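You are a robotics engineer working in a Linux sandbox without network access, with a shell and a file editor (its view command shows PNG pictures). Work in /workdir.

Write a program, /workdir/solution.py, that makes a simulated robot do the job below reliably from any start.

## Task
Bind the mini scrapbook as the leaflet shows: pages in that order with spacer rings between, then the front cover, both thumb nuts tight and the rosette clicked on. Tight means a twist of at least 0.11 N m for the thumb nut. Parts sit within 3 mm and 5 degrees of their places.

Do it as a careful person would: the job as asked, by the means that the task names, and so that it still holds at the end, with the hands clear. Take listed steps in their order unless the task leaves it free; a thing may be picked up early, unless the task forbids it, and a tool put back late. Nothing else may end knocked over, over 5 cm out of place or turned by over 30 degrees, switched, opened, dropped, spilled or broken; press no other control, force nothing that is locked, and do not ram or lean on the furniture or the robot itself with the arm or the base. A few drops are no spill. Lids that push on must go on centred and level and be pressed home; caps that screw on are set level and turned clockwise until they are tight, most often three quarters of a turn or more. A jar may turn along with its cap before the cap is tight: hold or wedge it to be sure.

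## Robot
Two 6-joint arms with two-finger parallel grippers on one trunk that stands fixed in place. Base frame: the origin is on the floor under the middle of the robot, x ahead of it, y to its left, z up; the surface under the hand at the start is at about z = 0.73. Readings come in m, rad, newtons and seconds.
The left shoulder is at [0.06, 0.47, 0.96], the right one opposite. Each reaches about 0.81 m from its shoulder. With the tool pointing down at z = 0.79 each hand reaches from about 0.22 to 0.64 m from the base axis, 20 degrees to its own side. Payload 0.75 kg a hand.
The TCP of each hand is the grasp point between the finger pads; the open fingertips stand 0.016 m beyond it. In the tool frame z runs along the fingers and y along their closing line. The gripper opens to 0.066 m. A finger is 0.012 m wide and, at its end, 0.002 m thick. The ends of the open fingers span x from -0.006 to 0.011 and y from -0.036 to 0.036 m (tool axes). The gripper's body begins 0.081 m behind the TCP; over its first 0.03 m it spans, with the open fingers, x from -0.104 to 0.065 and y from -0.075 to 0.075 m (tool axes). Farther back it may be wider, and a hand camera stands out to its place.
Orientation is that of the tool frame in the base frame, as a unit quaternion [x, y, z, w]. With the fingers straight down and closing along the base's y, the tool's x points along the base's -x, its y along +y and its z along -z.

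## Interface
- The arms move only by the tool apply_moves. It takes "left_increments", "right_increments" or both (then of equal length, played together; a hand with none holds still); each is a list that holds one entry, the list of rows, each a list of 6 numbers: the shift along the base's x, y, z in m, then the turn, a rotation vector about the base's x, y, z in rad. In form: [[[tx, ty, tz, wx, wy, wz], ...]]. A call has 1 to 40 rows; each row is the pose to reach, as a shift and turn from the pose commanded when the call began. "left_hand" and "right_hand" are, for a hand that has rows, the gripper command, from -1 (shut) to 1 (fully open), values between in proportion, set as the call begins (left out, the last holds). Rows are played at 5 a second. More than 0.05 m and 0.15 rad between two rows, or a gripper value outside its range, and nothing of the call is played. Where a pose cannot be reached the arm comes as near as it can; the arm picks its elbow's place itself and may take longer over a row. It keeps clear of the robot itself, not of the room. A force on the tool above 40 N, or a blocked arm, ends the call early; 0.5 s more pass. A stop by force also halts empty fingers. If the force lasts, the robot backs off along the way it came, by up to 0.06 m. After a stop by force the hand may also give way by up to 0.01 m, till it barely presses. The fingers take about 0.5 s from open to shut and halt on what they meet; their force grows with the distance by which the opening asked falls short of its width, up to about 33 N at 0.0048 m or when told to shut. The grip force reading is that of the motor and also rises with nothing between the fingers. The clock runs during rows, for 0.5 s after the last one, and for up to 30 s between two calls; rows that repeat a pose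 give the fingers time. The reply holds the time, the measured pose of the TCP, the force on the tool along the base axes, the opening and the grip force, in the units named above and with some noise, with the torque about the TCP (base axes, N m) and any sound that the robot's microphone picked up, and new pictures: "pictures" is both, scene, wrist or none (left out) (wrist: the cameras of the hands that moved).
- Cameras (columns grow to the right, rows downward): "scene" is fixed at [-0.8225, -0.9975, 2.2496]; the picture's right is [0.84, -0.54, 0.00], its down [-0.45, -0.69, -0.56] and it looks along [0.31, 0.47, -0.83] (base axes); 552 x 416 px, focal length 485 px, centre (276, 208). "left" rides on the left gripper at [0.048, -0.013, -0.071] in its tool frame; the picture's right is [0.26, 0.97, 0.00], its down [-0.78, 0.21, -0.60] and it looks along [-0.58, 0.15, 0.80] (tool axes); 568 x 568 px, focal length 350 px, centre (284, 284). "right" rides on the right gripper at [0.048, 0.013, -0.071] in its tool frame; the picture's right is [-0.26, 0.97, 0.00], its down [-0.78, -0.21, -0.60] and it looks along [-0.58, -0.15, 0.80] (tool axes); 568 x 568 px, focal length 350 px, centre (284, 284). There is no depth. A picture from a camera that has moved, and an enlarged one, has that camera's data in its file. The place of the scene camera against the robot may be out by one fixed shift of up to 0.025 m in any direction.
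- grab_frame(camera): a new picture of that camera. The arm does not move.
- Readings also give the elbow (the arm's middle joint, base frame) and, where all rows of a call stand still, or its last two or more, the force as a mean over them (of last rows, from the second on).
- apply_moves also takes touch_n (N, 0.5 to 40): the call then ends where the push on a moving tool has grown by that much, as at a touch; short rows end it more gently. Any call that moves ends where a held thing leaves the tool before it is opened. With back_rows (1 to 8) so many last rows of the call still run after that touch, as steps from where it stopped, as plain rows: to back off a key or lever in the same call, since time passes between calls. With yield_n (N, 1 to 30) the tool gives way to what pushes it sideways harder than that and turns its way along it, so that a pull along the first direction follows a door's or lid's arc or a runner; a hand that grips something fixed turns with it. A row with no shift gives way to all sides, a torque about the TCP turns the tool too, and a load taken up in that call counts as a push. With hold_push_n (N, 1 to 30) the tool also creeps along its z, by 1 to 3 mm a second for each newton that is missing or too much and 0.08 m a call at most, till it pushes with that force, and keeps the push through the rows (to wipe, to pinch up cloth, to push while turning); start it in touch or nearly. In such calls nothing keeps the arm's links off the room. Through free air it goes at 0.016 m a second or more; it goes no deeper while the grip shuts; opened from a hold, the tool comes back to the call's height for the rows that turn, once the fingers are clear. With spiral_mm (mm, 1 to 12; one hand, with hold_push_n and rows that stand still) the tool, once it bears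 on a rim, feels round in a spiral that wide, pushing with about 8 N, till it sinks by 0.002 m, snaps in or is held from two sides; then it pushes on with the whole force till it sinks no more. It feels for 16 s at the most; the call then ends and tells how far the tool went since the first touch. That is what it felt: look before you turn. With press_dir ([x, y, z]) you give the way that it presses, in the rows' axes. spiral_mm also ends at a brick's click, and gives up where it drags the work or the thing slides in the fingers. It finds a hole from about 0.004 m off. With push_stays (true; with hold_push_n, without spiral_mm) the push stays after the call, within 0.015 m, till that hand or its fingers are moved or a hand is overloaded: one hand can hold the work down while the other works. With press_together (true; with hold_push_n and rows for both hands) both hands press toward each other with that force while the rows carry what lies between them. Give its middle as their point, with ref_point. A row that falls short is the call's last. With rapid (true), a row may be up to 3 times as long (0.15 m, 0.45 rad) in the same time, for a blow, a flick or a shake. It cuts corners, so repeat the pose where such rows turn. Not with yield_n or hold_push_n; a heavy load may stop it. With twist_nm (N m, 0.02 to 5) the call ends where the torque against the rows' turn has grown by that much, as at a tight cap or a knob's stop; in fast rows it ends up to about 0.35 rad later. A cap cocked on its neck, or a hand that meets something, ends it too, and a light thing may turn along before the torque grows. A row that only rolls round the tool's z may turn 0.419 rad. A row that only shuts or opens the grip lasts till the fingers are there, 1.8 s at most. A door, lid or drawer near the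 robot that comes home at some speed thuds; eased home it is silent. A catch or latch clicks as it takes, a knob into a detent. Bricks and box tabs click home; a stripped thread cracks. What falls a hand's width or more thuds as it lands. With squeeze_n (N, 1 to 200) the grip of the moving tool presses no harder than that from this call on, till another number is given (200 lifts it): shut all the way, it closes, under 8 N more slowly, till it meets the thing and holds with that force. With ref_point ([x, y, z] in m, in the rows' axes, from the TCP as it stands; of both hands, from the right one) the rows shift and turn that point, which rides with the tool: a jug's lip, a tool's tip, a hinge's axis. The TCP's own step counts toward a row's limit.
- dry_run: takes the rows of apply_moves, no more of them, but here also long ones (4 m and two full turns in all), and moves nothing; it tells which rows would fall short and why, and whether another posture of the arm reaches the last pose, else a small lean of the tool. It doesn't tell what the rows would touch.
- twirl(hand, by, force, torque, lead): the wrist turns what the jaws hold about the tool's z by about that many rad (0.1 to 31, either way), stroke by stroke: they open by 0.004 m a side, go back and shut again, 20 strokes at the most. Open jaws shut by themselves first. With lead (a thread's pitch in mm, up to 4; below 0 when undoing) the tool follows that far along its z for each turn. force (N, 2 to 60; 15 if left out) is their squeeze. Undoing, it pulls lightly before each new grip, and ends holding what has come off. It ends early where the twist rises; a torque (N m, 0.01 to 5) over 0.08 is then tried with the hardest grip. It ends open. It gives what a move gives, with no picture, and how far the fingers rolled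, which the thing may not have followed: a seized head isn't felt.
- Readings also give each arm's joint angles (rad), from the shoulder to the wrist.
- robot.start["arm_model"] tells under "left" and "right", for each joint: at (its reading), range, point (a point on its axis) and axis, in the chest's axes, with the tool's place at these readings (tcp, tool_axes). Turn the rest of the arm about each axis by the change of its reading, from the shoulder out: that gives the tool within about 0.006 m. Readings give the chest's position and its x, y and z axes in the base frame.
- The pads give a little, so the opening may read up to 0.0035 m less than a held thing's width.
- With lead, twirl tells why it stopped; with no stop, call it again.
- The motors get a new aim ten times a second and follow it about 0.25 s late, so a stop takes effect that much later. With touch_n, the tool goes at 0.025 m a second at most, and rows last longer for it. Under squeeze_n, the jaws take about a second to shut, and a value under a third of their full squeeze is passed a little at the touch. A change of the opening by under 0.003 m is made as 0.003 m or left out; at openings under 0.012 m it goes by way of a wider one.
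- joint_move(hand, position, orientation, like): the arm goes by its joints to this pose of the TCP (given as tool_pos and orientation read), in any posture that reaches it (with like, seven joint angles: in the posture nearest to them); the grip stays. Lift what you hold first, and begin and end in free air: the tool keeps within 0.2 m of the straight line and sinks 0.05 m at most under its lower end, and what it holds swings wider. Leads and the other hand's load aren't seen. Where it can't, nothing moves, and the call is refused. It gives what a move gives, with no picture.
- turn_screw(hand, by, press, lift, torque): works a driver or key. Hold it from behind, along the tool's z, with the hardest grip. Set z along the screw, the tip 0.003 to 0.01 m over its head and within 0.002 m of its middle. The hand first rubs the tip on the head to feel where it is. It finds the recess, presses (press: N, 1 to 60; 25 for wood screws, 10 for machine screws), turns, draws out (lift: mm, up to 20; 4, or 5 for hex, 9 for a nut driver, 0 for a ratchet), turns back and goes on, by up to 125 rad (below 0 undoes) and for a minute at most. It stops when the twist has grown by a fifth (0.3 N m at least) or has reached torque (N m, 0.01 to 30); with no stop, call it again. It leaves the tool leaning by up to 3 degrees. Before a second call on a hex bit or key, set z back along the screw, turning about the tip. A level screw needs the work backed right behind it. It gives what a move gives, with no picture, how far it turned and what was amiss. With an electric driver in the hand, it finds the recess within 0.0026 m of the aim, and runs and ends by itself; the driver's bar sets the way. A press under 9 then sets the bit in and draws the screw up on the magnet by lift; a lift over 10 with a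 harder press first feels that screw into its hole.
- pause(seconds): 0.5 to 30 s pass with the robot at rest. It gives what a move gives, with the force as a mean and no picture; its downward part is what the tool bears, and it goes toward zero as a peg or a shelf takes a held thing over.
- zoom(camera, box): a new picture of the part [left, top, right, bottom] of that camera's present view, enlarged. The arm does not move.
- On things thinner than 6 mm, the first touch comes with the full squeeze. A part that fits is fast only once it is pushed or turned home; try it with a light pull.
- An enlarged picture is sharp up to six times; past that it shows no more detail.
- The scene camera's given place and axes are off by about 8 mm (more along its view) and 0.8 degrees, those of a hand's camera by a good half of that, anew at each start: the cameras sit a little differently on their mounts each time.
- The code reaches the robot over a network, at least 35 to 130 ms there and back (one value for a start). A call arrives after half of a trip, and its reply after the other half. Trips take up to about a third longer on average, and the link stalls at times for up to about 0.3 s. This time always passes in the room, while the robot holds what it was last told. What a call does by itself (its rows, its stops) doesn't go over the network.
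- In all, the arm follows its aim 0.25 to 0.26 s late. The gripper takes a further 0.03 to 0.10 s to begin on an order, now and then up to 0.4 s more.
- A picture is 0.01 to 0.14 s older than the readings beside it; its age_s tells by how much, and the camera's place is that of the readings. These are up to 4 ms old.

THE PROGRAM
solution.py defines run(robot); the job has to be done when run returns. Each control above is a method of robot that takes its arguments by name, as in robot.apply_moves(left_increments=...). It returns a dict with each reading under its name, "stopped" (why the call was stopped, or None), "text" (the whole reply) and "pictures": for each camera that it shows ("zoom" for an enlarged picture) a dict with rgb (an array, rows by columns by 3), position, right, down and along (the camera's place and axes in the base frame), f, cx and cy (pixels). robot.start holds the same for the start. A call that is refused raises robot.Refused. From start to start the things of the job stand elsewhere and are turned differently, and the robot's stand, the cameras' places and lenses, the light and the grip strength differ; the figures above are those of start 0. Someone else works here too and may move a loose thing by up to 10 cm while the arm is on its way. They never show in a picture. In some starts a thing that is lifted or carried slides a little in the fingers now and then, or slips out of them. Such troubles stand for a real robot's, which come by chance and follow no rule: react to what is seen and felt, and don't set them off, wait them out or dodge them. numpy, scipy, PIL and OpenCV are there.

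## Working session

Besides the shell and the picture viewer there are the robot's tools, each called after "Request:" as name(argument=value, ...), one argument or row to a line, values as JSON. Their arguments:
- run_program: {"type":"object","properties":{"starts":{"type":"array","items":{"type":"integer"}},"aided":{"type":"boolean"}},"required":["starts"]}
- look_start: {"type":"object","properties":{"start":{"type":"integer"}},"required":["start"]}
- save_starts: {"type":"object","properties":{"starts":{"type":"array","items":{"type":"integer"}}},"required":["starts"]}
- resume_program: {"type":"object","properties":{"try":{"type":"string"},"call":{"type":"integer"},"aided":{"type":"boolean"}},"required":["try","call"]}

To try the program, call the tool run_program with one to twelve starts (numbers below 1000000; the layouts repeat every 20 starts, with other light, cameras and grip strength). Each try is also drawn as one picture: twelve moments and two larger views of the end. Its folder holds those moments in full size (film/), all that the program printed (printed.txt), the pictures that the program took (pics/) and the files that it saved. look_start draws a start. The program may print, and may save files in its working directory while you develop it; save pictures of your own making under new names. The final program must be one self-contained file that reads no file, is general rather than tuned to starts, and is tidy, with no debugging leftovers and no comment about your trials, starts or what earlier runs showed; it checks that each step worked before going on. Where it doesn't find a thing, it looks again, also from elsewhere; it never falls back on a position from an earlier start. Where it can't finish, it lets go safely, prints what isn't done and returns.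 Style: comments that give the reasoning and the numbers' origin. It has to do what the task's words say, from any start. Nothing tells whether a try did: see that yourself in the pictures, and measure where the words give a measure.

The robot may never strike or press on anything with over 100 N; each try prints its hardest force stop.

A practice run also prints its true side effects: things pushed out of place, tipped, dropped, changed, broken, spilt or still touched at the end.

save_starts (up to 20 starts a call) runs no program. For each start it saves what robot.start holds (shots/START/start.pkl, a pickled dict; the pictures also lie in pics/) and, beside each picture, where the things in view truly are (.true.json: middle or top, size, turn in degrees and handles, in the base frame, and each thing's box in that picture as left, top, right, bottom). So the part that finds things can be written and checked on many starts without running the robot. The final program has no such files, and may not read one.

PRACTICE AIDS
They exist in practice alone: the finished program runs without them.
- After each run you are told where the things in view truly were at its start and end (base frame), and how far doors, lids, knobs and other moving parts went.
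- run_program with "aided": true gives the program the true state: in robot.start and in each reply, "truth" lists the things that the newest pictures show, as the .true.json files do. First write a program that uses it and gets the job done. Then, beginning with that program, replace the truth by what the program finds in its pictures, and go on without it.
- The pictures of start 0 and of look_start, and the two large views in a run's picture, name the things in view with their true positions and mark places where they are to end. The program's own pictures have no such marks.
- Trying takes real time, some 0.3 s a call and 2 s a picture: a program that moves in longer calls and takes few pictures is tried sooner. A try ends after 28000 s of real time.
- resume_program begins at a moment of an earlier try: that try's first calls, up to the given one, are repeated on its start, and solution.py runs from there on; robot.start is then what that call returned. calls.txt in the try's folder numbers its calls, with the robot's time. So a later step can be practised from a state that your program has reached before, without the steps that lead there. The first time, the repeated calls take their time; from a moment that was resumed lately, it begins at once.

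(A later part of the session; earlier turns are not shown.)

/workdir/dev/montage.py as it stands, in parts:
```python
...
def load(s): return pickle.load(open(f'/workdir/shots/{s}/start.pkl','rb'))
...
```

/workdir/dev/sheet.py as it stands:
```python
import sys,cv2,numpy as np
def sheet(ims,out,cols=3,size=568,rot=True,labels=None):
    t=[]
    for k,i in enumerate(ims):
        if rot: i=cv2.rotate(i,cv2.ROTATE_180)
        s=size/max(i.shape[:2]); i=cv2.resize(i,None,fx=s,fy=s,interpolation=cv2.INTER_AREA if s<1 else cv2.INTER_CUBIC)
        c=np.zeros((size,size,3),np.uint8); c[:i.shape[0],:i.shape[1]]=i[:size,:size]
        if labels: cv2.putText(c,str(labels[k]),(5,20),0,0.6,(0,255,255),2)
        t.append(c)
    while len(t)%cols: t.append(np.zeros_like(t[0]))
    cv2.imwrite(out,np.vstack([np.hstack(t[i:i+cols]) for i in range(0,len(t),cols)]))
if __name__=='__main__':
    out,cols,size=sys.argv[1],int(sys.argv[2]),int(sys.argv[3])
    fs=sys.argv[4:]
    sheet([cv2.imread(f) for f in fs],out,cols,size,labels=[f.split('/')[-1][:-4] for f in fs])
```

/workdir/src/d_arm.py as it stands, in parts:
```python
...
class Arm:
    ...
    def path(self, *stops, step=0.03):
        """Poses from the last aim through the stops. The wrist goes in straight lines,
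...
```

Request:
run_program(
  starts=[2,3,4,5,6,7,9,10,15,16,18,19],
  aided=true,
)

```text
start 2: the program ran to its end; ended at 654 s after 577 calls; force stops 0; side effects: none; picture: runs/030_start2/film.png
truly, at the start (base frame, m): photo page middle [0.383, -0.219, 0.759], turned -90.0 degrees; spacer ring middle [0.283, 0.3, 0.757], turned -90.0 degrees; spacer ring middle [0.283, -0.34, 0.757], turned -90.0 degrees; photo page middle [0.483, 0.171, 0.759], turned -90.0 degrees; spacer ring middle [0.333, 0.3, 0.757], turned -90.0 degrees; spacer ring middle [0.333, -0.34, 0.757], turned -90.0 degrees; photo page middle [0.283, -0.219, 0.759], turned -90.0 degrees; spacer ring middle [0.383, 0.3, 0.757], turned -90.0 degrees; spacer ring middle [0.383, -0.34, 0.757], turned -90.0 degrees; photo page middle [0.283, 0.171, 0.759], turned -90.0 degrees; spacer ring middle [0.433, -0.34, 0.757], turned -90.0 degrees; photo page middle [0.483, -0.219, 0.759], turned -90.0 degrees; spacer ring middle [0.483, -0.34, 0.757], turned -90.0 degrees; front cover middle [0.383, 0.17, 0.758], turned -90.0 degrees; thumb nut middle [0.308, 0.045, 0.753], turned 90.0 degrees; thumb nut middle [0.292, -0.011, 0.753], turned 71.0 degrees
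truly, at the end (base frame, m): photo page middle [0.428, -0.024, 0.755], turned -90.0 degrees; photo page middle [0.428, -0.023, 0.764], turned -90.0 degrees; photo page middle [0.428, -0.023, 0.773], turned -90.0 degrees; photo page middle [0.428, -0.024, 0.782], turned -89.0 degrees; photo page middle [0.428, -0.024, 0.791], turned -90.0 degrees; spacer ring middle [0.447, 0.031, 0.793], turned -122.0 degrees; spacer ring middle [0.409, 0.031, 0.793], turned -53.0 degrees; front cover middle [0.428, -0.024, 0.799], turned -90.0 degrees; pink baby t-shirt middle [0.61, -0.566, 0.752], its own corners (two of the hem, then the upper outer ends) [[0.657, -0.593, 0.732], [0.597, -0.623, 0.732], [0.562, -0.595, 0.731], [0.689, -0.499, 0.731]], the middle of its top edge [0.581, -0.573, 0.76], 28% lying open; binding board middle [0.383, -0.02, 0.744], turned -90.0 degrees; back cover middle [0.428, -0.024, 0.778], turned -90.0 degrees
parts 16
cpu 41.324673237 MB 149 real 736.6120002269745

start 3: the program ran to its end; ended at 641 s after 571 calls; force stops 0; side effects: none; picture: runs/030_start3/film.png
truly, at the start (base frame, m): photo page middle [0.383, -0.22, 0.759], turned -90.0 degrees; spacer ring middle [0.283, 0.3, 0.757], turned -90.0 degrees; photo page middle [0.483, 0.17, 0.759], turned -90.0 degrees; spacer ring middle [0.333, 0.3, 0.757], turned -90.0 degrees; spacer ring middle [0.333, -0.34, 0.757], turned -90.0 degrees; photo page middle [0.283, -0.22, 0.759], turned -90.0 degrees; spacer ring middle [0.383, 0.3, 0.757], turned -90.0 degrees; spacer ring middle [0.383, -0.34, 0.757], turned -90.0 degrees; photo page middle [0.283, 0.17, 0.759], turned -90.0 degrees; spacer ring middle [0.433, 0.3, 0.757], turned -90.0 degrees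; spacer ring middle [0.433, -0.34, 0.757], turned -90.0 degrees; photo page middle [0.483, -0.22, 0.759], turned -90.0 degrees; spacer ring middle [0.483, -0.34, 0.757], turned -90.0 degrees; front cover middle [0.383, 0.17, 0.758], turned -90.0 degrees; thumb nut middle [0.308, 0.045, 0.753], turned 90.0 degrees; thumb nut middle [0.308, -0.015, 0.753], turned 90.0 degrees
truly, at the end (base frame, m): photo page middle [0.428, -0.025, 0.755], turned -90.0 degrees; photo page middle [0.428, -0.024, 0.764], turned -89.0 degrees; photo page middle [0.428, -0.025, 0.773], turned -89.0 degrees; photo page middle [0.427, -0.025, 0.782], turned -90.0 degrees; photo page middle [0.428, -0.025, 0.791], turned -89.0 degrees; spacer ring middle [0.446, 0.03, 0.793], turned -123.0 degrees; spacer ring middle [0.408, 0.031, 0.793], turned -54.0 degrees; front cover middle [0.428, -0.025, 0.799], turned -90.0 degrees; snap rosette middle [0.308, -0.082, 0.757], turned 90.0 degrees; pink baby t-shirt middle [0.61, -0.566, 0.752], its own corners (two of the hem, then the upper outer ends) [[0.657, -0.593, 0.732], [0.597, -0.623, 0.732], [0.562, -0.595, 0.731], [0.688, -0.499, 0.731]], the middle of its top edge [0.581, -0.573, 0.76], 28% lying open; binding board middle [0.383, -0.02, 0.744], turned -90.0 degrees; back cover middle [0.428, -0.025, 0.778], turned -90.0 degrees
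parts 16
cpu 42.042097723 MB 147 real 709.232429265976

start 4: the program ran to its end; ended at 678 s after 605 calls; force stops 0; side effects: none; picture: runs/030_start4/film.png
truly, at the start (base frame, m): photo page middle [0.383, -0.27, 0.759], turned -90.0 degrees; spacer ring middle [0.283, 0.25, 0.757], turned -90.0 degrees; photo page middle [0.483, 0.12, 0.759], turned -90.0 degrees; spacer ring middle [0.333, 0.25, 0.757], turned -90.0 degrees; spacer ring middle [0.333, -0.39, 0.757], turned -90.0 degrees; photo page middle [0.283, -0.27, 0.759], turned -90.0 degrees; spacer ring middle [0.383, 0.25, 0.757], turned -90.0 degrees; spacer ring middle [0.383, -0.39, 0.757], turned -90.0 degrees; photo page middle [0.283, 0.12, 0.759], turned -90.0 degrees; spacer ring middle [0.433, -0.39, 0.757], turned -90.0 degrees; photo page middle [0.483, -0.27, 0.759], turned -90.0 degrees; spacer ring middle [0.483, -0.39, 0.757], turned -90.0 degrees; front cover middle [0.383, 0.12, 0.758], turned -90.0 degrees; thumb nut middle [0.308, -0.005, 0.753], turned 90.0 degrees; thumb nut middle [0.308, -0.065, 0.753], turned 90.0 degrees; snap rosette middle [0.308, -0.132, 0.757], turned 90.0 degrees
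truly, at the end (base frame, m): photo page middle [0.428, -0.075, 0.755], turned -90.0 degrees; photo page middle [0.427, -0.074, 0.764], turned -90.0 degrees; photo page middle [0.428, -0.076, 0.773], turned -90.0 degrees; photo page middle [0.428, -0.075, 0.782], turned -90.0 degrees; photo page middle [0.428, -0.075, 0.791], turned -89.0 degrees; spacer ring middle [0.408, -0.019, 0.793], turned -124.0 degrees; spacer ring middle [0.446, -0.019, 0.793], turned -47.0 degrees; front cover middle [0.428, -0.075, 0.799], turned -90.0 degrees; binding board middle [0.383, -0.07, 0.744], turned -90.0 degrees; back cover middle [0.428, -0.075, 0.778], turned -90.0 degrees; pink baby t-shirt middle [0.61, -0.616, 0.752], its own corners (two of the hem, then the upper outer ends) [[0.657, -0.643, 0.732], [0.597, -0.673, 0.732], [0.562, -0.645, 0.731], [0.688, -0.549, 0.731]], the middle of its top edge [0.581, -0.623, 0.76], 28% lying open; mini scrapbook leaflet middle [0.699, -0.16, 0.863], turned -97.0 degrees
parts 16
cpu 43.506823721 MB 147 real 830.9717347621918

start 5: the program ran to its end; ended at 685 s after 602 calls; force stops 0; side effects: none; picture: runs/030_start5/film.png
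truly, at the start (base frame, m): photo page middle [0.383, -0.22, 0.759], turned -90.0 degrees; spacer ring middle [0.283, 0.3, 0.757], turned -90.0 degrees; photo page middle [0.483, 0.17, 0.759], turned -90.0 degrees; spacer ring middle [0.333, 0.3, 0.757], turned -90.0 degrees; spacer ring middle [0.333, -0.34, 0.757], turned -90.0 degrees; photo page middle [0.283, -0.22, 0.759], turned -90.0 degrees; spacer ring middle [0.383, 0.3, 0.757], turned -90.0 degrees; spacer ring middle [0.383, -0.34, 0.757], turned -90.0 degrees; photo page middle [0.283, 0.17, 0.759], turned -90.0 degrees; spacer ring middle [0.433, 0.3, 0.757], turned -90.0 degrees; spacer ring middle [0.433, -0.34, 0.757], turned -90.0 degrees; photo page middle [0.483, -0.22, 0.759], turned -90.0 degrees; spacer ring middle [0.483, -0.34, 0.757], turned -90.0 degrees; front cover middle [0.383, 0.17, 0.758], turned -90.0 degrees; thumb nut middle [0.308, 0.045, 0.753], turned 90.0 degrees; thumb nut middle [0.308, -0.015, 0.753], turned 90.0 degrees
truly, at the end (base frame, m): photo page middle [0.428, -0.024, 0.755], turned -89.0 degrees; photo page middle [0.427, -0.024, 0.764], turned -89.0 degrees; photo page middle [0.427, -0.024, 0.773], turned -90.0 degrees; photo page middle [0.427, -0.024, 0.782], turned -90.0 degrees; photo page middle [0.427, -0.024, 0.791], turned -89.0 degrees; spacer ring middle [0.446, 0.032, 0.793], turned -123.0 degrees; spacer ring middle [0.408, 0.031, 0.793], turned -51.0 degrees; front cover middle [0.428, -0.024, 0.799], turned -89.0 degrees; pink baby t-shirt middle [0.61, -0.566, 0.752], its own corners (two of the hem, then the upper outer ends) [[0.657, -0.593, 0.732], [0.597, -0.623, 0.732], [0.562, -0.595, 0.731], [0.688, -0.499, 0.731]], the middle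 of its top edge [0.581, -0.573, 0.76], 28% lying open; binding board middle [0.383, -0.02, 0.744], turned -90.0 degrees; back cover middle [0.428, -0.025, 0.778], turned -89.0 degrees
parts 16
cpu 41.493011181 MB 148 real 805.5993463993073

start 6: the program ran to its end; ended at 663 s after 629 calls; force stops 0; side effects: none; picture: runs/030_start6/film.png
truly, at the start (base frame, m): photo page middle [0.483, -0.27, 0.759], turned -90.0 degrees; spacer ring middle [0.383, 0.25, 0.757], turned -90.0 degrees; spacer ring middle [0.383, -0.39, 0.757], turned -90.0 degrees; photo page middle [0.583, 0.12, 0.759], turned -90.0 degrees; spacer ring middle [0.433, -0.39, 0.757], turned -90.0 degrees; photo page middle [0.383, -0.27, 0.759], turned -90.0 degrees; spacer ring middle [0.483, -0.39, 0.757], turned -90.0 degrees; photo page middle [0.383, 0.12, 0.759], turned -90.0 degrees; spacer ring middle [0.533, 0.25, 0.757], turned -90.0 degrees; spacer ring middle [0.533, -0.39, 0.757], turned -90.0 degrees; photo page middle [0.583, -0.27, 0.759], turned -90.0 degrees; spacer ring middle [0.583, 0.25, 0.757], turned -90.0 degrees; spacer ring middle [0.583, -0.39, 0.757], turned -90.0 degrees; front cover middle [0.483, 0.12, 0.758], turned -90.0 degrees; thumb nut middle [0.391, 0.008, 0.753], turned 1.0 degrees; thumb nut middle [0.408, -0.065, 0.753], turned 90.0 degrees
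truly, at the end (base frame, m): photo page middle [0.528, -0.075, 0.755], turned -91.0 degrees; photo page middle [0.527, -0.075, 0.764], turned -91.0 degrees; spacer ring middle [0.547, -0.019, 0.766], turned -22.0 degrees; photo page middle [0.528, -0.075, 0.773], turned -91.0 degrees; spacer ring middle [0.547, -0.02, 0.775], turned -23.0 degrees; photo page middle [0.529, -0.075, 0.782], turned -90.0 degrees; spacer ring middle [0.509, -0.019, 0.784], turned -119.0 degrees; spacer ring middle [0.547, -0.02, 0.784], turned -37.0 degrees; photo page middle [0.528, -0.075, 0.791], turned -90.0 degrees; spacer ring middle [0.509, -0.019, 0.793], turned -121.0 degrees; spacer ring middle [0.547, -0.02, 0.793], turned -62.0 degrees; front cover middle [0.527, -0.075, 0.799], turned -90.0 degrees; snap rosette middle [0.408, -0.132, 0.757], turned 90.0 degrees; binding board middle [0.483, -0.07, 0.744], turned -90.0 degrees; back cover middle [0.528, -0.075, 0.778], turned -90.0 degrees
parts 16
cpu 38.771614427 MB 148 real 830.2478857040405

start 7: the program ran to its end; ended at 614 s after 593 calls; force stops 0; side effects: none; picture: runs/030_start7/film.png
truly, at the start (base frame, m): photo page middle [0.383, -0.22, 0.759], turned -90.0 degrees; spacer ring middle [0.283, 0.3, 0.757], turned -90.0 degrees; spacer ring middle [0.283, -0.34, 0.757], turned -90.0 degrees; photo page middle [0.483, 0.17, 0.759], turned -90.0 degrees; spacer ring middle [0.333, 0.3, 0.757], turned -90.0 degrees; spacer ring middle [0.333, -0.34, 0.757], turned -90.0 degrees; photo page middle [0.283, -0.22, 0.759], turned -90.0 degrees; spacer ring middle [0.383, 0.3, 0.757], turned -90.0 degrees; spacer ring middle [0.383, -0.34, 0.757], turned -90.0 degrees;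 photo page middle [0.283, 0.17, 0.759], turned -90.0 degrees; spacer ring middle [0.433, 0.3, 0.757], turned -90.0 degrees; spacer ring middle [0.433, -0.34, 0.757], turned -90.0 degrees; photo page middle [0.483, -0.22, 0.759], turned -90.0 degrees; spacer ring middle [0.483, -0.34, 0.757], turned -90.0 degrees; front cover middle [0.383, 0.17, 0.758], turned -90.0 degrees; thumb nut middle [0.308, 0.045, 0.753], turned 90.0 degrees
truly, at the end (base frame, m): photo page middle [0.428, -0.025, 0.755], turned -90.0 degrees; photo page middle [0.427, -0.024, 0.764], turned -89.0 degrees; photo page middle [0.427, -0.025, 0.773], turned -89.0 degrees; photo page middle [0.428, -0.025, 0.782], turned -90.0 degrees; photo page middle [0.427, -0.025, 0.791], turned -89.0 degrees; spacer ring middle [0.445, 0.032, 0.793], turned -122.0 degrees; spacer ring middle [0.407, 0.03, 0.793], turned -50.0 degrees; front cover middle [0.427, -0.025, 0.799], turned -90.0 degrees; binding board middle [0.383, -0.02, 0.744], turned -90.0 degrees; back cover middle [0.428, -0.025, 0.778], turned -89.0 degrees; pink baby t-shirt middle [0.61, -0.566, 0.752], its own corners (two of the hem, then the upper outer ends) [[0.657, -0.593, 0.732], [0.597, -0.623, 0.732], [0.562, -0.595, 0.731], [0.688, -0.499, 0.731]], the middle of its top edge [0.581, -0.573, 0.76], 28% lying open
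parts 16
cpu 41.655205188 MB 148 real 737.3043456077576

start 9: the program ran to its end; ended at 871 s after 856 calls; force stops 1, the hardest at 40 N; side effects: none; picture: runs/030_start9/film.png
truly, at the start (base frame, m): photo page middle [0.483, -0.269, 0.759], turned -90.0 degrees; spacer ring middle [0.383, 0.25, 0.757], turned -90.0 degrees; spacer ring middle [0.383, -0.39, 0.757], turned -90.0 degrees; photo page middle [0.583, 0.121, 0.759], turned -90.0 degrees; spacer ring middle [0.433, 0.25, 0.757], turned -90.0 degrees; spacer ring middle [0.433, -0.39, 0.757], turned -90.0 degrees; photo page middle [0.383, -0.269, 0.759], turned -90.0 degrees; spacer ring middle [0.483, -0.39, 0.757], turned -90.0 degrees; photo page middle [0.383, 0.121, 0.759], turned -90.0 degrees; spacer ring middle [0.533, 0.25, 0.757], turned -90.0 degrees; spacer ring middle [0.533, -0.39, 0.757], turned -90.0 degrees; photo page middle [0.583, -0.269, 0.759], turned -90.0 degrees; spacer ring middle [0.583, 0.25, 0.757], turned -90.0 degrees; spacer ring middle [0.583, -0.39, 0.757], turned -90.0 degrees; front cover middle [0.483, 0.12, 0.758], turned -90.0 degrees; thumb nut middle [0.408, -0.005, 0.753], turned 90.0 degrees
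truly, at the end (base frame, m): photo page middle [0.526, -0.074, 0.764], turned -90.0 degrees; photo page middle [0.525, -0.075, 0.773], turned -91.0 degrees; photo page middle [0.526, -0.074, 0.782], turned -90.0 degrees; spacer ring middle [0.545, -0.019, 0.784], turned -65.0 degrees; photo page middle [0.526, -0.075, 0.791], turned -90.0 degrees; spacer ring middle [0.508, -0.02, 0.793], turned -120.0 degrees; spacer ring middle [0.546, -0.019, 0.793], turned -78.0 degrees; front cover middle [0.527, -0.075, 0.799], turned -89.0 degrees; binding board middle [0.483, -0.07, 0.744], turned -90.0 degrees; back cover middle [0.528, -0.075, 0.778], turned -89.0 degrees
parts 16
cpu 61.590448057 MB 145 real 1127.499582529068

start 10: the program ran to its end; ended at 436 s after 392 calls; force stops 0; side effects: none; picture: runs/030_start10/film.png
truly, at the start (base frame, m): photo page middle [0.433, -0.269, 0.759], turned -90.0 degrees; spacer ring middle [0.333, 0.25, 0.757], turned -90.0 degrees; spacer ring middle [0.333, -0.39, 0.757], turned -90.0 degrees; photo page middle [0.533, 0.121, 0.759], turned -90.0 degrees; spacer ring middle [0.383, 0.25, 0.757], turned -90.0 degrees; spacer ring middle [0.383, -0.39, 0.757], turned -90.0 degrees; photo page middle [0.333, -0.269, 0.759], turned -90.0 degrees; spacer ring middle [0.433, 0.25, 0.757], turned -90.0 degrees; spacer ring middle [0.433, -0.39, 0.757], turned -90.0 degrees; photo page middle [0.333, 0.121, 0.759], turned -90.0 degrees; spacer ring middle [0.483, -0.39, 0.757], turned -90.0 degrees; photo page middle [0.533, -0.269, 0.759], turned -90.0 degrees; spacer ring middle [0.533, -0.39, 0.757], turned -90.0 degrees; front cover middle [0.433, 0.12, 0.758], turned -90.0 degrees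; thumb nut middle [0.358, -0.005, 0.753], turned 90.0 degrees; thumb nut middle [0.358, -0.065, 0.753], turned 90.0 degrees
truly, at the end (base frame, m): photo page middle [0.481, -0.077, 0.764], turned -90.0 degrees; spacer ring middle [0.333, -0.39, 0.757], turned -90.0 degrees; photo page middle [0.533, 0.121, 0.759], turned -90.0 degrees; spacer ring middle [0.383, -0.39, 0.757], turned -90.0 degrees; photo page middle [0.333, -0.269, 0.759], turned -90.0 degrees; spacer ring middle [0.433, -0.39, 0.757], turned -90.0 degrees; photo page middle [0.333, 0.121, 0.759], turned -90.0 degrees; spacer ring middle [0.483, -0.39, 0.757], turned -90.0 degrees; photo page middle [0.533, -0.269, 0.759], turned -90.0 degrees; spacer ring middle [0.533, -0.39, 0.757], turned -90.0 degrees; front cover middle [0.433, 0.12, 0.758], turned -90.0 degrees; binding board middle [0.433, -0.07, 0.744], turned -90.0 degrees; back cover middle [0.492, -0.058, 0.787], turned -87.0 degrees; pink baby t-shirt middle [0.66, -0.616, 0.752], its own corners (two of the hem, then the upper outer ends) [[0.707, -0.643, 0.732], [0.647, -0.673, 0.732], [0.612, -0.645, 0.731], [0.739, -0.549, 0.731]], the middle of its top edge [0.631, -0.623, 0.76], 28% lying open
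                    ~^^^^^^^^^^^^^
  File "solution.py", line 1558, in stack
    raise Unfinished(f"the {part.name} would not go on the posts")
sol.Unfinished: the pink page would not go on the posts

parts 0
cpu 27.522233436 MB 147 real 555.8726632595062

start 15: the program ran to its end; ended at 651 s after 614 calls; force stops 0; side effects: none; picture: runs/030_start15/film.png
truly, at the start (base frame, m): photo page middle [0.483, -0.219, 0.759], turned -90.0 degrees; spacer ring middle [0.383, 0.3, 0.757], turned -90.0 degrees; spacer ring middle [0.383, -0.34, 0.757], turned -90.0 degrees; photo page middle [0.583, 0.171, 0.759], turned -90.0 degrees; spacer ring middle [0.433, 0.3, 0.757], turned -90.0 degrees; spacer ring middle [0.433, -0.34, 0.757], turned -90.0 degrees; photo page middle [0.383, -0.219, 0.759], turned -90.0 degrees; spacer ring middle [0.483, -0.34, 0.757], turned -90.0 degrees; photo page middle [0.383, 0.171, 0.759], turned -90.0 degrees; spacer ring middle [0.533, -0.34, 0.757], turned -90.0 degrees; photo page middle [0.583, -0.219, 0.759], turned -90.0 degrees; spacer ring middle [0.583, -0.34, 0.757], turned -90.0 degrees; front cover middle [0.483, 0.17, 0.758], turned -90.0 degrees; thumb nut middle [0.408, 0.045, 0.753], turned 90.0 degrees; thumb nut middle [0.408, -0.015, 0.753], turned 90.0 degrees; snap rosette middle [0.392, -0.086, 0.757], turned -152.0 degrees
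truly, at the end (base frame, m): photo page middle [0.527, -0.025, 0.755], turned -89.0 degrees; photo page middle [0.527, -0.024, 0.764], turned -89.0 degrees; photo page middle [0.526, -0.025, 0.773], turned -89.0 degrees; photo page middle [0.527, -0.024, 0.782], turned -89.0 degrees; photo page middle [0.526, -0.025, 0.791], turned -89.0 degrees; spacer ring middle [0.545, 0.032, 0.793], turned -118.0 degrees; spacer ring middle [0.508, 0.03, 0.793], turned -60.0 degrees; front cover middle [0.527, -0.024, 0.799], turned -89.0 degrees; binding board middle [0.483, -0.02, 0.744], turned -90.0 degrees; back cover middle [0.527, -0.025, 0.778], turned -89.0 degrees
parts 16
cpu 43.636912218 MB 148 real 776.4167895317078

start 16: the program ran to its end; ended at 604 s after 562 calls; force stops 0; side effects: none; picture: runs/030_start16/film.png
truly, at the start (base frame, m): photo page middle [0.483, -0.27, 0.759], turned -90.0 degrees; spacer ring middle [0.383, 0.25, 0.757], turned -90.0 degrees; photo page middle [0.583, 0.12, 0.759], turned -90.0 degrees; spacer ring middle [0.433, 0.25, 0.757], turned -90.0 degrees; spacer ring middle [0.433, -0.39, 0.757], turned -90.0 degrees; photo page middle [0.383, -0.27, 0.759], turned -90.0 degrees; spacer ring middle [0.483, -0.39, 0.757], turned -90.0 degrees; photo page middle [0.383, 0.12, 0.759], turned -90.0 degrees; spacer ring middle [0.533, -0.39, 0.757], turned -90.0 degrees; photo page middle [0.583, -0.27, 0.759], turned -90.0 degrees; spacer ring middle [0.583, -0.39, 0.757], turned -90.0 degrees; front cover middle [0.483, 0.12, 0.758], turned -90.0 degrees; thumb nut middle [0.408, -0.005, 0.753], turned 90.0 degrees; thumb nut middle [0.408, -0.065, 0.753], turned 90.0 degrees; snap rosette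 middle [0.42, -0.128, 0.757], turned 44.0 degrees; binding board middle [0.483, -0.07, 0.744], turned -90.0 degrees
truly, at the end (base frame, m): photo page middle [0.528, -0.075, 0.755], turned -90.0 degrees; photo page middle [0.527, -0.074, 0.764], turned -89.0 degrees; spacer ring middle [0.545, -0.019, 0.766], turned -18.0 degrees; photo page middle [0.527, -0.075, 0.773], turned -90.0 degrees; photo page middle [0.526, -0.074, 0.782], turned -90.0 degrees; spacer ring middle [0.508, -0.019, 0.784], turned -118.0 degrees; spacer ring middle [0.546, -0.019, 0.784], turned -35.0 degrees; photo page middle [0.528, -0.075, 0.791], turned -89.0 degrees; spacer ring middle [0.508, -0.018, 0.793], turned -120.0 degrees; spacer ring middle [0.546, -0.018, 0.793], turned -61.0 degrees; front cover middle [0.527, -0.074, 0.799], turned -90.0 degrees; binding board middle [0.483, -0.07, 0.744], turned -90.0 degrees; back cover middle [0.528, -0.075, 0.778], turned -89.0 degrees
parts 16
cpu 34.0057655 MB 146 real 727.9311549663544

start 18: the program ran to its end; ended at 673 s after 602 calls; force stops 0; side effects: none; picture: runs/030_start18/film.png
truly, at the start (base frame, m): photo page middle [0.433, -0.17, 0.759], turned -90.0 degrees; spacer ring middle [0.333, 0.35, 0.757], turned -90.0 degrees; spacer ring middle [0.333, -0.29, 0.757], turned -90.0 degrees; photo page middle [0.533, 0.22, 0.759], turned -90.0 degrees; spacer ring middle [0.383, 0.35, 0.757], turned -90.0 degrees; spacer ring middle [0.383, -0.29, 0.757], turned -90.0 degrees; photo page middle [0.333, -0.17, 0.759], turned -90.0 degrees; spacer ring middle [0.433, -0.29, 0.757], turned -90.0 degrees; photo page middle [0.333, 0.22, 0.759], turned -90.0 degrees; spacer ring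 middle [0.483, -0.29, 0.757], turned -90.0 degrees; photo page middle [0.533, -0.17, 0.759], turned -90.0 degrees; spacer ring middle [0.533, 0.35, 0.757], turned -90.0 degrees; spacer ring middle [0.533, -0.29, 0.757], turned -90.0 degrees; front cover middle [0.433, 0.22, 0.758], turned -90.0 degrees; thumb nut middle [0.358, 0.095, 0.753], turned 90.0 degrees; thumb nut middle [0.358, 0.035, 0.753], turned 90.0 degrees
truly, at the end (base frame, m): photo page middle [0.478, 0.025, 0.755], turned -90.0 degrees; photo page middle [0.478, 0.025, 0.764], turned -89.0 degrees; photo page middle [0.477, 0.025, 0.773], turned -89.0 degrees; photo page middle [0.477, 0.026, 0.782], turned -89.0 degrees; photo page middle [0.477, 0.025, 0.791], turned -90.0 degrees; spacer ring middle [0.496, 0.082, 0.793], turned -127.0 degrees; spacer ring middle [0.458, 0.08, 0.793], turned -74.0 degrees; front cover middle [0.478, 0.025, 0.799], turned -89.0 degrees; pink baby t-shirt middle [0.66, -0.516, 0.752], its own corners (two of the hem, then the upper outer ends) [[0.707, -0.543, 0.732], [0.647, -0.573, 0.732], [0.612, -0.545, 0.731], [0.738, -0.449, 0.731]], the middle of its top edge [0.631, -0.523, 0.76], 28% lying open; binding board middle [0.433, 0.03, 0.744], turned -90.0 degrees; back cover middle [0.478, 0.025, 0.778], turned -89.0 degrees
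parts 16
cpu 38.987511724 MB 147 real 735.7422606945038

start 19: the program ran to its end; ended at 662 s after 644 calls; force stops 0; side effects: none; picture: runs/030_start19/film.png
truly, at the start (base frame, m): photo page middle [0.383, -0.27, 0.759], turned -90.0 degrees; spacer ring middle [0.283, 0.25, 0.757], turned -90.0 degrees; photo page middle [0.483, 0.12, 0.759], turned -90.0 degrees; spacer ring middle [0.333, 0.25, 0.757], turned -90.0 degrees; spacer ring middle [0.333, -0.39, 0.757], turned -90.0 degrees; photo page middle [0.283, -0.27, 0.759], turned -90.0 degrees; spacer ring middle [0.383, 0.25, 0.757], turned -90.0 degrees; spacer ring middle [0.383, -0.39, 0.757], turned -90.0 degrees; photo page middle [0.283, 0.12, 0.759], turned -90.0 degrees; spacer ring middle [0.433, 0.25, 0.757], turned -90.0 degrees; spacer ring middle [0.433, -0.39, 0.757], turned -90.0 degrees; photo page middle [0.483, -0.27, 0.759], turned -90.0 degrees; spacer ring middle [0.483, -0.39, 0.757], turned -90.0 degrees; front cover middle [0.383, 0.12, 0.758], turned -90.0 degrees; thumb nut middle [0.308, -0.005, 0.753], turned 90.0 degrees; thumb nut middle [0.316, -0.06, 0.753], turned -22.0 degrees
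truly, at the end (base frame, m): photo page middle [0.428, -0.075, 0.755], turned -90.0 degrees; photo page middle [0.427, -0.075, 0.764], turned -90.0 degrees; photo page middle [0.428, -0.075, 0.773], turned -90.0 degrees; photo page middle [0.427, -0.075, 0.782], turned -91.0 degrees; photo page middle [0.428, -0.075, 0.791], turned -90.0 degrees; spacer ring middle [0.409, -0.02, 0.793], turned -126.0 degrees; spacer ring middle [0.446, -0.02, 0.793], turned -8.0 degrees; front cover middle [0.428, -0.075, 0.799], turned -90.0 degrees; binding board middle [0.383, -0.07, 0.744], turned -90.0 degrees; back cover middle [0.428, -0.076, 0.778], turned -90.0 degrees; pink baby t-shirt middle [0.61, -0.616, 0.752], its own corners (two of the hem, then the upper outer ends) [[0.657, -0.643, 0.732], [0.597, -0.673, 0.732], [0.562, -0.645, 0.731], [0.688, -0.549, 0.731]], the middle of its top edge [0.581, -0.623, 0.76], 28% lying open; mini scrapbook leaflet middle [0.716, -0.136, 0.863], turned -106.0 degrees
parts 16
cpu 41.473676408 MB 149 real 812.3997900485992
```

```bash
cd /workdir; awk '/> stack pink/{p=1} p' runs/030_start10/log.txt | grep -v -e PIC -e 'joints allow' | cut -c1-170 | head -120
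```

```text
  56.3 > stack pink page
  56.3 > pick pink page
  56.3 > plan pink page
  56.3   plan right lean 16 at [   0. -200.    7.] yaw 0
  63.3    r see pink page 1.00 [-0.   0.1  0.1] 0.3
  63.3    r desc [ 0.4 -2.  35. ] -0.2 [1.9 1.  4.4] w 66.0 lead -1.7 []
  64.5    r desc [-1.8  0.2 28.8] 0.3 [-1.9 -0.3  3.2] w 66.0 lead -2.4 []
  65.9    r desc [-0.7  0.6 17.4] 0.1 [-0.8 -0.5  3.7] w 66.0 lead -1.9 []
  67.1    r desc [-0.5  0.7  4.8] 0.0 [-1.8 -0.6  4.1] w 66.0 lead -2.6 []
  68.0    r desc [0.  0.8 2. ] 0.2 [1.  0.2 4.9] w 66.0 lead -2.4 []
  68.8    r desc [-0.2  0.7  0.9] 0.2 [-0.1 -0.1  4.8] w 66.0 lead -2.3 []
  70.5   width 0.0 -> 57.1 force 19.2
  70.5 TRUTH page(433,-269,760|-90|0)
  70.5    r see pink page 1.00 [ 0.   0.2 -0.1] 0.1
  72.0 > thread right
  74.5 TRUTH page(476,-79,838|-90|0)
  74.5    r see pink page 0.84 [ 0.1  0.  -0.1] 0.5
  74.5    r see back cover 0.00 [ 0. -0. -0.] 0.0
  74.5    r desc [-1.7 -4.7 24.5] 0.0 [-11.9 -11.6   1.4] w 57.1 lead -9.7 []
  75.8    r desc [ 0.5 -0.8 22.9] -0.1 [-12.  -11.9   0.5] w 57.1 lead -9.7 []
  76.9    r desc [ 1.5  0.9 18.4] -0.3 [-6.8 -6.6  1.7] w 57.1 lead -8.3 []
  77.9    r desc [ 2.4  1.9 12.4] -0.3 [-4.2 -4.8  2.4] w 57.1 lead -8.3 []
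  78.7    r desc [ 1.2  2.6 10.9] 0.1 [-1.1 -1.5  2.2] w 57.1 lead -6.8 []
  79.6    r desc [0.4 1.5 7.4] 0.1 [2.8 3.1 3.5] w 57.1 lead -6.7 []
  80.4    r desc [-1.1 -0.   2.6] 0.1 [-12.5 -12.5   0.6] w 57.1 lead -9.3 []
  81.2    r desc [-0.9 -0.2  2.5] 0.1 [-9.2 -7.9  1.8] w 57.1 lead -9.4 []
  82.1    r desc [-0.4  0.1  2.4] 0.0 [-3.1 -2.7  1.2] w 57.1 lead -9.6 []
  82.1    r sink 0.0 [-0.4  0.1  7.4] 0.0 [-3.1 -2.7  1.2] w 57.1 lead -9.6 []
  83.2    r sink 3.2 [1.2 0.2 6.6] -0.3 [-1.8 -3.1  2.3] w 57.1 lead -6.3 []
  84.2    r sink 4.4 [1.7 0.6 4.1] -0.3 [ 0.6 -0.3  3. ] w 57.1 lead -4.9 []
  85.0    r sink 7.0 [1.6 1.7 4. ] -0.1 [1.5 0.2 5.1] w 57.1 lead -2.0 []
  85.0 TRUTH page(479,-73,811|-90|1) cover(478,-74,779|-90|1)
  85.0    r see pink page 0.88 [-0. -0.  0.] 0.7
  85.0    r see back cover 0.00 [-0. -0. -0.] 0.0
  85.0    r in [ 1.4  1.5 -0.9] 0.0 [1.5 0.2 5.1] w 57.1 lead -2.0 []
  86.9 TRUTH page(478,-75,842|-90|1)
  86.9    r see pink page 0.88 [ 0.  0. -0.] 0.2
  86.9    r see back cover 0.00 [ 0. -0.  0.] 0.0
  86.9    r desc [ 1.  -0.4 29.9] -0.2 [2.6 2.2 2.9] w 57.1 lead -4.4 []
  88.1    r desc [ 1.5 -0.3 24.1] -0.2 [3.3 2.1 3.7] w 57.1 lead -4.2 []
  89.1    r desc [ 1.  -0.8 20.7] -0.2 [3.  1.9 3.6] w 57.1 lead -4.6 []
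  89.9    r desc [-0.5  0.  17.7] 0.1 [ 0.6 -0.8  3.8] w 57.1 lead -4.9 []
  91.0    r desc [ 0.2  0.6 11.7] 0.2 [2.4 1.5 4. ] w 57.1 lead -4.9 []
  92.0    r desc [-0.9 -0.3  4.7] 0.2 [-0.3 -0.6  3. ] w 57.1 lead -5.8 []
  92.8    r desc [-1.  -0.4  3.1] 0.2 [0.8 0.1 3.9] w 57.1 lead -5.9 []
  93.7    r desc [-1.2 -0.5  2.9] 0.2 [0.9 0.1 2.5] w 57.1 lead -5.9 []
  94.5    r desc [-1.4 -0.7 -0.7] 0.3 [-12.8 -11.    0.9] w 57.1 lead -9.4 []
  94.5    r sink 0.0 [-1.4 -0.7  4.3] 0.3 [-12.8 -11.    0.9] w 57.1 lead -9.4 []
  95.3    r sink 2.8 [-1.  -0.3  3.8] 0.2 [-4.6 -4.2  2.6] w 57.1 lead -6.6 []
  96.1    r sink 1.5 [-1.  -0.4 -0. ] 0.2 [-7.5 -6.2  1.8] w 57.1 lead -7.6 []
  96.1 TRUTH page(477,-75,808|-90|0)
  96.1    r see pink page 0.86 [-0.   0.2  0. ] 0.2
  96.1    r see back cover 0.88 [-0.2  0.1  0. ] 0.0
  96.1    r in [-0.9 -0.5 -5.1] 0.0 [-7.5 -6.2  1.8] w 57.1 lead -7.6 []
  96.1 < thread True
  96.1 > lower right
  96.1    r sink 0.0 [-0.9 -0.5 37.4] 0.1 [-7.5 -6.2  1.8] w 57.1 lead -7.6 []
  97.7    r sink 2.4 [ 0.4  0.5 27.9] 0.1 [ 0.9 -0.4  3.5] w 57.1 lead -5.2 []
  99.2    r sink 1.0 [ 0.4  0.1 14.7] 0.0 [-0.3 -0.3  2.3] w 57.1 lead -6.4 []
 100.4    r sink 2.2 [0.8 0.5 5. ] -0.0 [3.3 2.  2.8] w 57.1 lead -5.1 []
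 101.2    r sink 2.3 [1.  0.5 1.6] -0.0 [1.6 1.8 2.9] w 57.1 lead -4.8 []
 102.0    r sink 2.5 [0.9 0.6 0.5] -0.0 [2.5 2.  2.6] w 57.1 lead -4.4 []
 102.0    r desc [ 0.8  0.6 12.3] -0.0 [2.5 2.  2.6] w 57.1 lead -4.4 []
 102.8    r desc [ 0.4 -0.1  9.7] 0.0 [2.7 2.9 2.4] w 57.1 lead -4.3 []
 103.8    r desc [-0.7 -0.8  3.3] -0.0 [-6.  -4.6  4.6] w 57.1 lead -5.8 []
 104.9    r desc [-0.2  0.1  3.6] -0.0 [-9.2 -9.5  6.9] w 57.1 lead -3.1 []
 105.8    r desc [-0.1  0.1  3.6] -0.0 [-7.7 -7.9  8.1] w 57.1 lead -0.7 []
 106.6    r desc [0.  0.3 1.7] -0.1 [-9.9 -9.3  8.9] w 57.1 lead 0.0 []
 107.4    r desc [-0.2  0.1  0.7] -0.1 [-10.7 -10.3  10.3] w 57.1 lead 0.2 []
 107.4 > release right
 108.7   width 66.0 -> 66.0 force 0.0
 108.7 > seated right pink page 
 112.1 TRUTH page(478,-75,758|-90|6)
 112.1    r see pink page 0.93 [-0.9 -0.2  2.3] 6.1
 112.1    r see back cover 0.88 [-0.3 -0.3 -0.1] 0.0
 112.1 < seated False
 112.1 > regrip right pink page 
 113.9    r desc [ 2.5 -1.3 37.6] -0.2 [1.9 1.2 3.7] w 66.0 lead -4.7 []
 115.0    r desc [-0.5 -1.7 30.5] 0.1 [-12.9 -12.4   2.1] w 66.0 lead -8.1 []
 116.0    r desc [ 0.5  0.2 29.1] 0.1 [-2.  -2.5  3.2] w 66.0 lead -5.6 []
 117.2    r desc [ 0.2  0.2 20.4] -0.0 [-1.6 -2.6  2.4] w 66.0 lead -6.3 []
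 118.5    r desc [ 0.5  1.1 14.2] -0.1 [3.5 2.6 3.6] w 66.0 lead -4.5 []
 119.7    r desc [0.4 1.  5.9] -0.1 [4.  2.5 2.7] w 66.0 lead -4.6 []
 120.5    r desc [-0.7  0.2  3.5] -0.1 [3.7 2.6 3.3] w 66.0 lead -4.8 []
 121.3    r desc [-0.8  0.3  1.3] -0.1 [2.2 2.1 2.6] w 66.0 lead -4.5 []
 122.3    r desc [-1.8 -0.5 -2.1] 0.1 [-7.2 -5.3  1.8] w 66.0 lead -7.6 []
 123.8   width 0.0 -> 57.2 force 18.8
 123.8 > release right
 125.0   width 66.0 -> 66.0 force 0.1
 125.0 > seated right pink page 
 128.3    r see pink page 0.92 [-0.7  0.1  2.3] 5.9
 128.3    r see back cover 0.89 [-0.  -0.5 -0.1] 0.0
 128.3 < seated False
 128.3 > regrip right pink page 
 130.3    r desc [ 2.3 -0.1 35.3] 0.0 [-1.2 -1.4  3.6] w 66.0 lead -7.1 []
 131.3    r desc [-0.2 -0.8 29.9] -0.1 [5.2 3.4 2.3] w 66.0 lead -8.4 []
 132.7    r desc [-0.  -0.5 24.7] 0.0 [-5.5 -4.1  2.5] w 66.0 lead -5.6 []
 134.0    r desc [-2.2 -2.  14.5] -0.0 [-8.2 -7.8  2.6] w 66.0 lead -8.1 []
 135.0    r desc [-1.1 -0.2 12.3] -0.1 [-4.  -3.6  3. ] w 66.0 lead -6.2 []
 136.0    r desc [0.1 0.3 8.7] -0.0 [ 0.  -0.8  2.9] w 66.0 lead -5.8 []
 137.1    r desc [-0.   0.3  2.7] -0.0 [-0.2 -1.3  3.3] w 66.0 lead -5.7 []
 137.9    r desc [-0.2  0.   0.2] -0.0 [-3.3 -2.9  4. ] w 66.0 lead -6.3 []
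 139.3   width 0.0 -> 56.8 force 18.4
 139.3 > release right
 140.5   width 66.0 -> 66.0 force 0.1
 140.5 > seated right pink page 
 143.9    r see pink page 0.96 [-0.9  0.3  2.7] 6.0
 143.9    r see back cover 0.86 [ 0.6 -0.1  0. ] 0.0
 143.9 < seated False
 143.9 > regrip right pink page 
 145.7    r desc [-1.5 -3.6 32.9] -0.2 [-8.7 -8.9  2.2] w 66.0 lead -9.6 []
 146.7    r desc [-0.6 -0.1 29.8] 0.2 [-9.2 -8.9  3.3] w 66.0 lead -9.3 []
 147.9    r desc [ 0.9  1.6 23.7] 0.3 [-4.9 -4.   2.7] w 66.0 lead -7.3 []
 149.2    r desc [ 1.2  1.6 15.6] 0.3 [-4.2 -3.3  3.4] w 66.0 lead -7.4 []
 150.4    r desc [ 2.2  2.8 12.9] 0.2 [3.1 2.5 2.9] w 66.0 lead -5.7 []
 151.4    r desc [0.9 1.  9.3] -0.1 [-2.9 -2.2  2.2] w 66.0 lead -4.9 []
 152.2    r desc [0.1 0.2 7.2] -0.1 [1.7 2.1 2.2] w 66.0 lead -3.6 []
 153.2    r desc [ 0.2 -0.2  1.4] -0.3 [1.9 1.3 2.3] w 66.0 lead -4.4 []
 154.1    r desc [-0.3 -0.4  0.3] -0.2 [3.  2.7 3.5] w 66.0 lead -4.3 []
 155.5   width 0.0 -> 56.8 force 18.4
```

```bash
cd /workdir && for s in 2 3 4 5 6 7 9 15 16 18 19; do f=runs/030_start$s/log.txt; echo "== $s: in $(grep -c ' in \[' $f) threadF $(grep -c '< thread False' $f) search $(grep -c '> search' $f) putdown $(grep -c '> put_down' $f) regrip $(grep -c '> regrip' $f) seatedF $(grep -c -e '< seated False' -e '< seated None' $f) picks $(grep -c '> pick' $f) plans $(grep -c '> plan' $f)"; grep -e TEXT -e '> search' -e '< thread False' -e 'seated False' -e 'seated None' -e '> regrip' $f | cut -c1-140; done
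```

```text
== 2: in 17 threadF 0 search 0 putdown 0 regrip 0 seatedF 0 picks 16 plans 16
== 3: in 17 threadF 0 search 0 putdown 0 regrip 0 seatedF 0 picks 16 plans 16
== 4: in 19 threadF 0 search 0 putdown 0 regrip 0 seatedF 0 picks 16 plans 16
== 5: in 19 threadF 1 search 0 putdown 0 regrip 0 seatedF 0 picks 17 plans 18
 195.8 TEXT stopped in row 5 (left hand): the held thing left the tool; the commanded pose is now the measured one
 196.7 < thread False
== 6: in 23 threadF 0 search 0 putdown 0 regrip 0 seatedF 0 picks 16 plans 16
== 7: in 18 threadF 0 search 0 putdown 0 regrip 0 seatedF 0 picks 16 plans 16
== 9: in 35 threadF 2 search 1 putdown 1 regrip 1 seatedF 1 picks 18 plans 20
  95.6 < seated False
  95.6 > regrip right pink page 
 452.6 TEXT stopped in row 5 (left hand): the held thing left the tool; the commanded pose is now the measured one
 453.4 < thread False
 553.9 < thread False
 694.3 TEXT stopped in row 1 (right hand): the force on the tool passed its limit at 40 N (the readings are from after the stop); the comman
 709.2 TEXT stopped in row 1 (right hand): the held thing left the tool; the commanded pose is now the measured one
 719.0 > search purple page
== 15: in 19 threadF 0 search 0 putdown 0 regrip 0 seatedF 0 picks 16 plans 16
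== 16: in 17 threadF 0 search 0 putdown 0 regrip 0 seatedF 0 picks 16 plans 16
== 18: in 20 threadF 0 search 0 putdown 0 regrip 0 seatedF 0 picks 16 plans 16
== 19: in 22 threadF 0 search 0 putdown 0 regrip 0 seatedF 0 picks 16 plans 16
```

```bash
cd /workdir && awk '$1>155' runs/030_start10/log.txt | grep -v -e 'joints allow' -e ' desc ' -e ' sink ' | cut -c1-170 | head -120; python3 - <<'E'
import pickle,cv2,numpy as np,sys
sys.path.insert(0,'dev')
from sheet import sheet
def views(p):
    f=open(p,'rb'); out=[]
    while True:
        try: out.append(pickle.load(f))
        except EOFError: return out
V=views('runs/030_start10/views.pkl')
idx=[i for i,v in enumerate(V) if 72<v['t']<200][:12]
sheet([cv2.imdecode(V[i]['jpg'],1) for i in idx],'pics/a.png',4,480,labels=['%d t%.0f'%(i,V[i]['t']) for i in idx])
E
```

```text
 155.5   width 0.0 -> 56.8 force 18.4
 155.5 > release right
 156.7   width 66.0 -> 66.0 force 0.1
 156.7 > pick pink page
 156.7 > plan pink page
 156.7   plan right lean 21 at [44.1 -5.1  5.6] yaw -0
 158.8 TRUTH page(477,-75,758|-90|6)
 158.8 PIC 29
 158.8    r see pink page 0.94 [-0.3  0.   0.3] 6.1
 166.6   width 0.0 -> 57.1 force 19.3
 166.6 PIC 30
 166.6    r see pink page 0.84 [-0.1 -0.3  0.1] 5.7
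 168.5 > thread right
 170.2 TRUTH page(480,-79,836|-90|0) cover(477,-79,855|-90|6)
 170.2 PIC 31
 170.2    r see pink page 0.75 [ 0.1  0.2 -0.4] 0.2
 170.2    r see back cover 0.00 [ 0.  0. -0.] 0.0
 184.1 TRUTH page(476,-76,789|-89|22) cover(481,-65,786|-90|4)
 184.1 PIC 32
 184.1    r see pink page 0.43 [  0.1  -2.2 -12.7] 20.9
 184.1    r see back cover 0.32 [0.1 0.7 0.1] 0.0
 184.1    r in [ -1.8  -1.8 -10. ] 0.0 [2.3 2.6 3. ] w 57.1 lead -1.7 []
 184.1 < thread True
 184.1 > lower right
 195.5 > release right
 196.8   width 66.0 -> 65.9 force 0.1
 196.8 > seated right pink page 
 200.2 TRUTH page(480,-74,762|-89|8) cover(484,-62,786|-90|8)
 200.2 PIC 33
 200.2    r see pink page 0.61 [ 2.3 -4.5  5.5] 6.1
 200.2    r see back cover 0.20 [ 0.  -1.6 -0.1] 0.0
 200.2 < seated False
 200.2 > regrip right pink page 
 213.5   width 0.0 -> 57.1 force 18.2
 213.5 > release right
 214.7   width 66.0 -> 66.0 force 0.0
 214.7 > seated right pink page 
 218.2 TRUTH page(483,-72,762|-90|9) cover(486,-60,787|-90|9)
 218.2 PIC 34
 218.2    r see pink page 0.43 [ 3.8  3.4 -5.1] 6.3
 218.2    r see back cover 0.21 [ 1.4 -1.5 -0. ] 0.0
 218.2 < seated None
 218.2 > pick pink page
 218.2 > plan pink page
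 218.2   plan left lean 29 at [47.9 -9.6  8.6] yaw 0
 225.9 PIC 35
 225.9    l see pink page 0.96 [3.  6.8 0.6] 8.6
 225.9 > plan pink page
 225.9   plan left lean 26 at [50.8 -2.9  9.8] yaw -0
 228.1 PIC 36
 228.1    l see pink page 0.98 [-0.2 -0.4 -0.2] 8.7
 234.6   width 0.0 -> 57.4 force 19.5
 234.6 TRUTH page(483,-73,763|-89|4) cover(488,-59,787|-90|4)
 234.6 PIC 37
 234.6    l see pink page 0.85 [ 0.4 -0.6  1. ] 5.0
 236.6 > thread left
 238.3 TRUTH page(478,-75,844|-90|0) cover(490,-57,787|-90|0)
 238.3 PIC 38
 238.3    l see pink page 0.88 [0.  0.6 0.3] 0.3
 238.3    l see back cover 0.06 [-1.   0.3  0. ] 0.0
 249.0 TRUTH page(478,-73,808|-90|0)
 249.0 PIC 39
 249.0    l see pink page 0.88 [ 0.   0.1 -0.1] 0.4
 249.0    l see back cover 0.35 [ 0.3  1.1 -0. ] 0.0
 249.0    l in [-0.4  1.1 -4.7] 0.0 [-5.5  5.4  1.7] w 57.4 lead -8.0 []
 249.0 < thread True
 249.0 > lower left
 261.3 > release left
 262.7 TEXT left hand out of reach, approached as far as the arm can: row 1 (row 1: the arm can't take that pose from this posture; short by 0.0 m and 0.052 rad)
 263.6   width 66.0 -> 66.0 force 0.1
 263.6 > seated left pink page 
 266.5 TRUTH page(482,-77,764|-89|2) cover(492,-60,787|-88|2)
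 266.5 PIC 40
 266.5    l see pink page 0.58 [ 2.5  0.6 -2.5] 1.8
 266.5    l see back cover 0.18 [ 1.5  0.6 -0. ] 0.0
 266.5 < seated None
 266.5 > pick pink page
 266.5 > search pink page
 272.9 PIC 41
 272.9 PIC 42
 272.9    r see pink page 0.34 [-0.3 -0.1 -1.1] 2.4
 272.9    r see pink page 0.40 [ 1.3  0.7 -3. ] 4.1
 272.9 PIC 43
 272.9    r see pink page 0.38 [-2.6 -1.1  3.3] 5.9
 272.9    r see pink page 0.40 [-2.5 -1.4  1.8] 4.4
 272.9 PIC 44
 272.9    r see pink page 0.90 [-0.7 -4.5  3.2] 4.8
 272.9 > plan pink page
 272.9   plan right lean 16 at [54.3 -5.3  3.2] yaw -0
 278.1 PIC 45
 278.1    r see pink page 0.52 [-1.4  8.9 -0.8] 2.6
 278.1 > search pink page
 281.7 PIC 46
 281.7 PIC 47
 281.7    r see pink page 0.33 [ 2.3 -3.6 -1.1] 8.5
 281.7    r see pink page 0.28 [-1.7 -4.1  1.9] 5.5
 281.7 PIC 48
 281.7    r see pink page 0.35 [-0.7 -1.5 -1.3] 3.7
 281.7    r see pink page 0.38 [ 3.6 -2.8  1.8] 8.0
 281.7 PIC 49
 281.7    r see pink page 0.63 [ 0.3 -3.9  0. ] 4.7
 281.7 > plan pink page
 281.7   plan right lean 16 at [51.9 -4.7  0. ] yaw 1
 287.4 PIC 50
 287.4    r see pink page 0.78 [ 0.1 -0.9  6.3] 4.1
 287.4 > plan pink page
 287.4   plan right lean 16 at [51.5 -5.9  6.2] yaw 2
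 289.4 PIC 51
 289.4    r see pink page 1.00 [-2.6 -1.6  5.3] 2.3
 289.4 > plan pink page
 289.4   plan right lean 16 at [48.9 -7.9 11.4] yaw 1
 291.0 PIC 52
 291.0    r see pink page 1.00 [ 0.1 -0.2 -0.1] 2.4
 306.5   width 0.0 -> 57.1 force 19.2
 306.5 TRUTH page(484,-77,765|-89|1) cover(491,-59,787|-88|0)
 306.5 PIC 53
 306.5    r see pink page 1.00 [0.1 0.3 1. ] 0.5
 308.3 > thread right
 309.9 TRUTH page(480,-75,840|-90|0) cover(488,-61,787|-88|0)
 309.9 PIC 54
```

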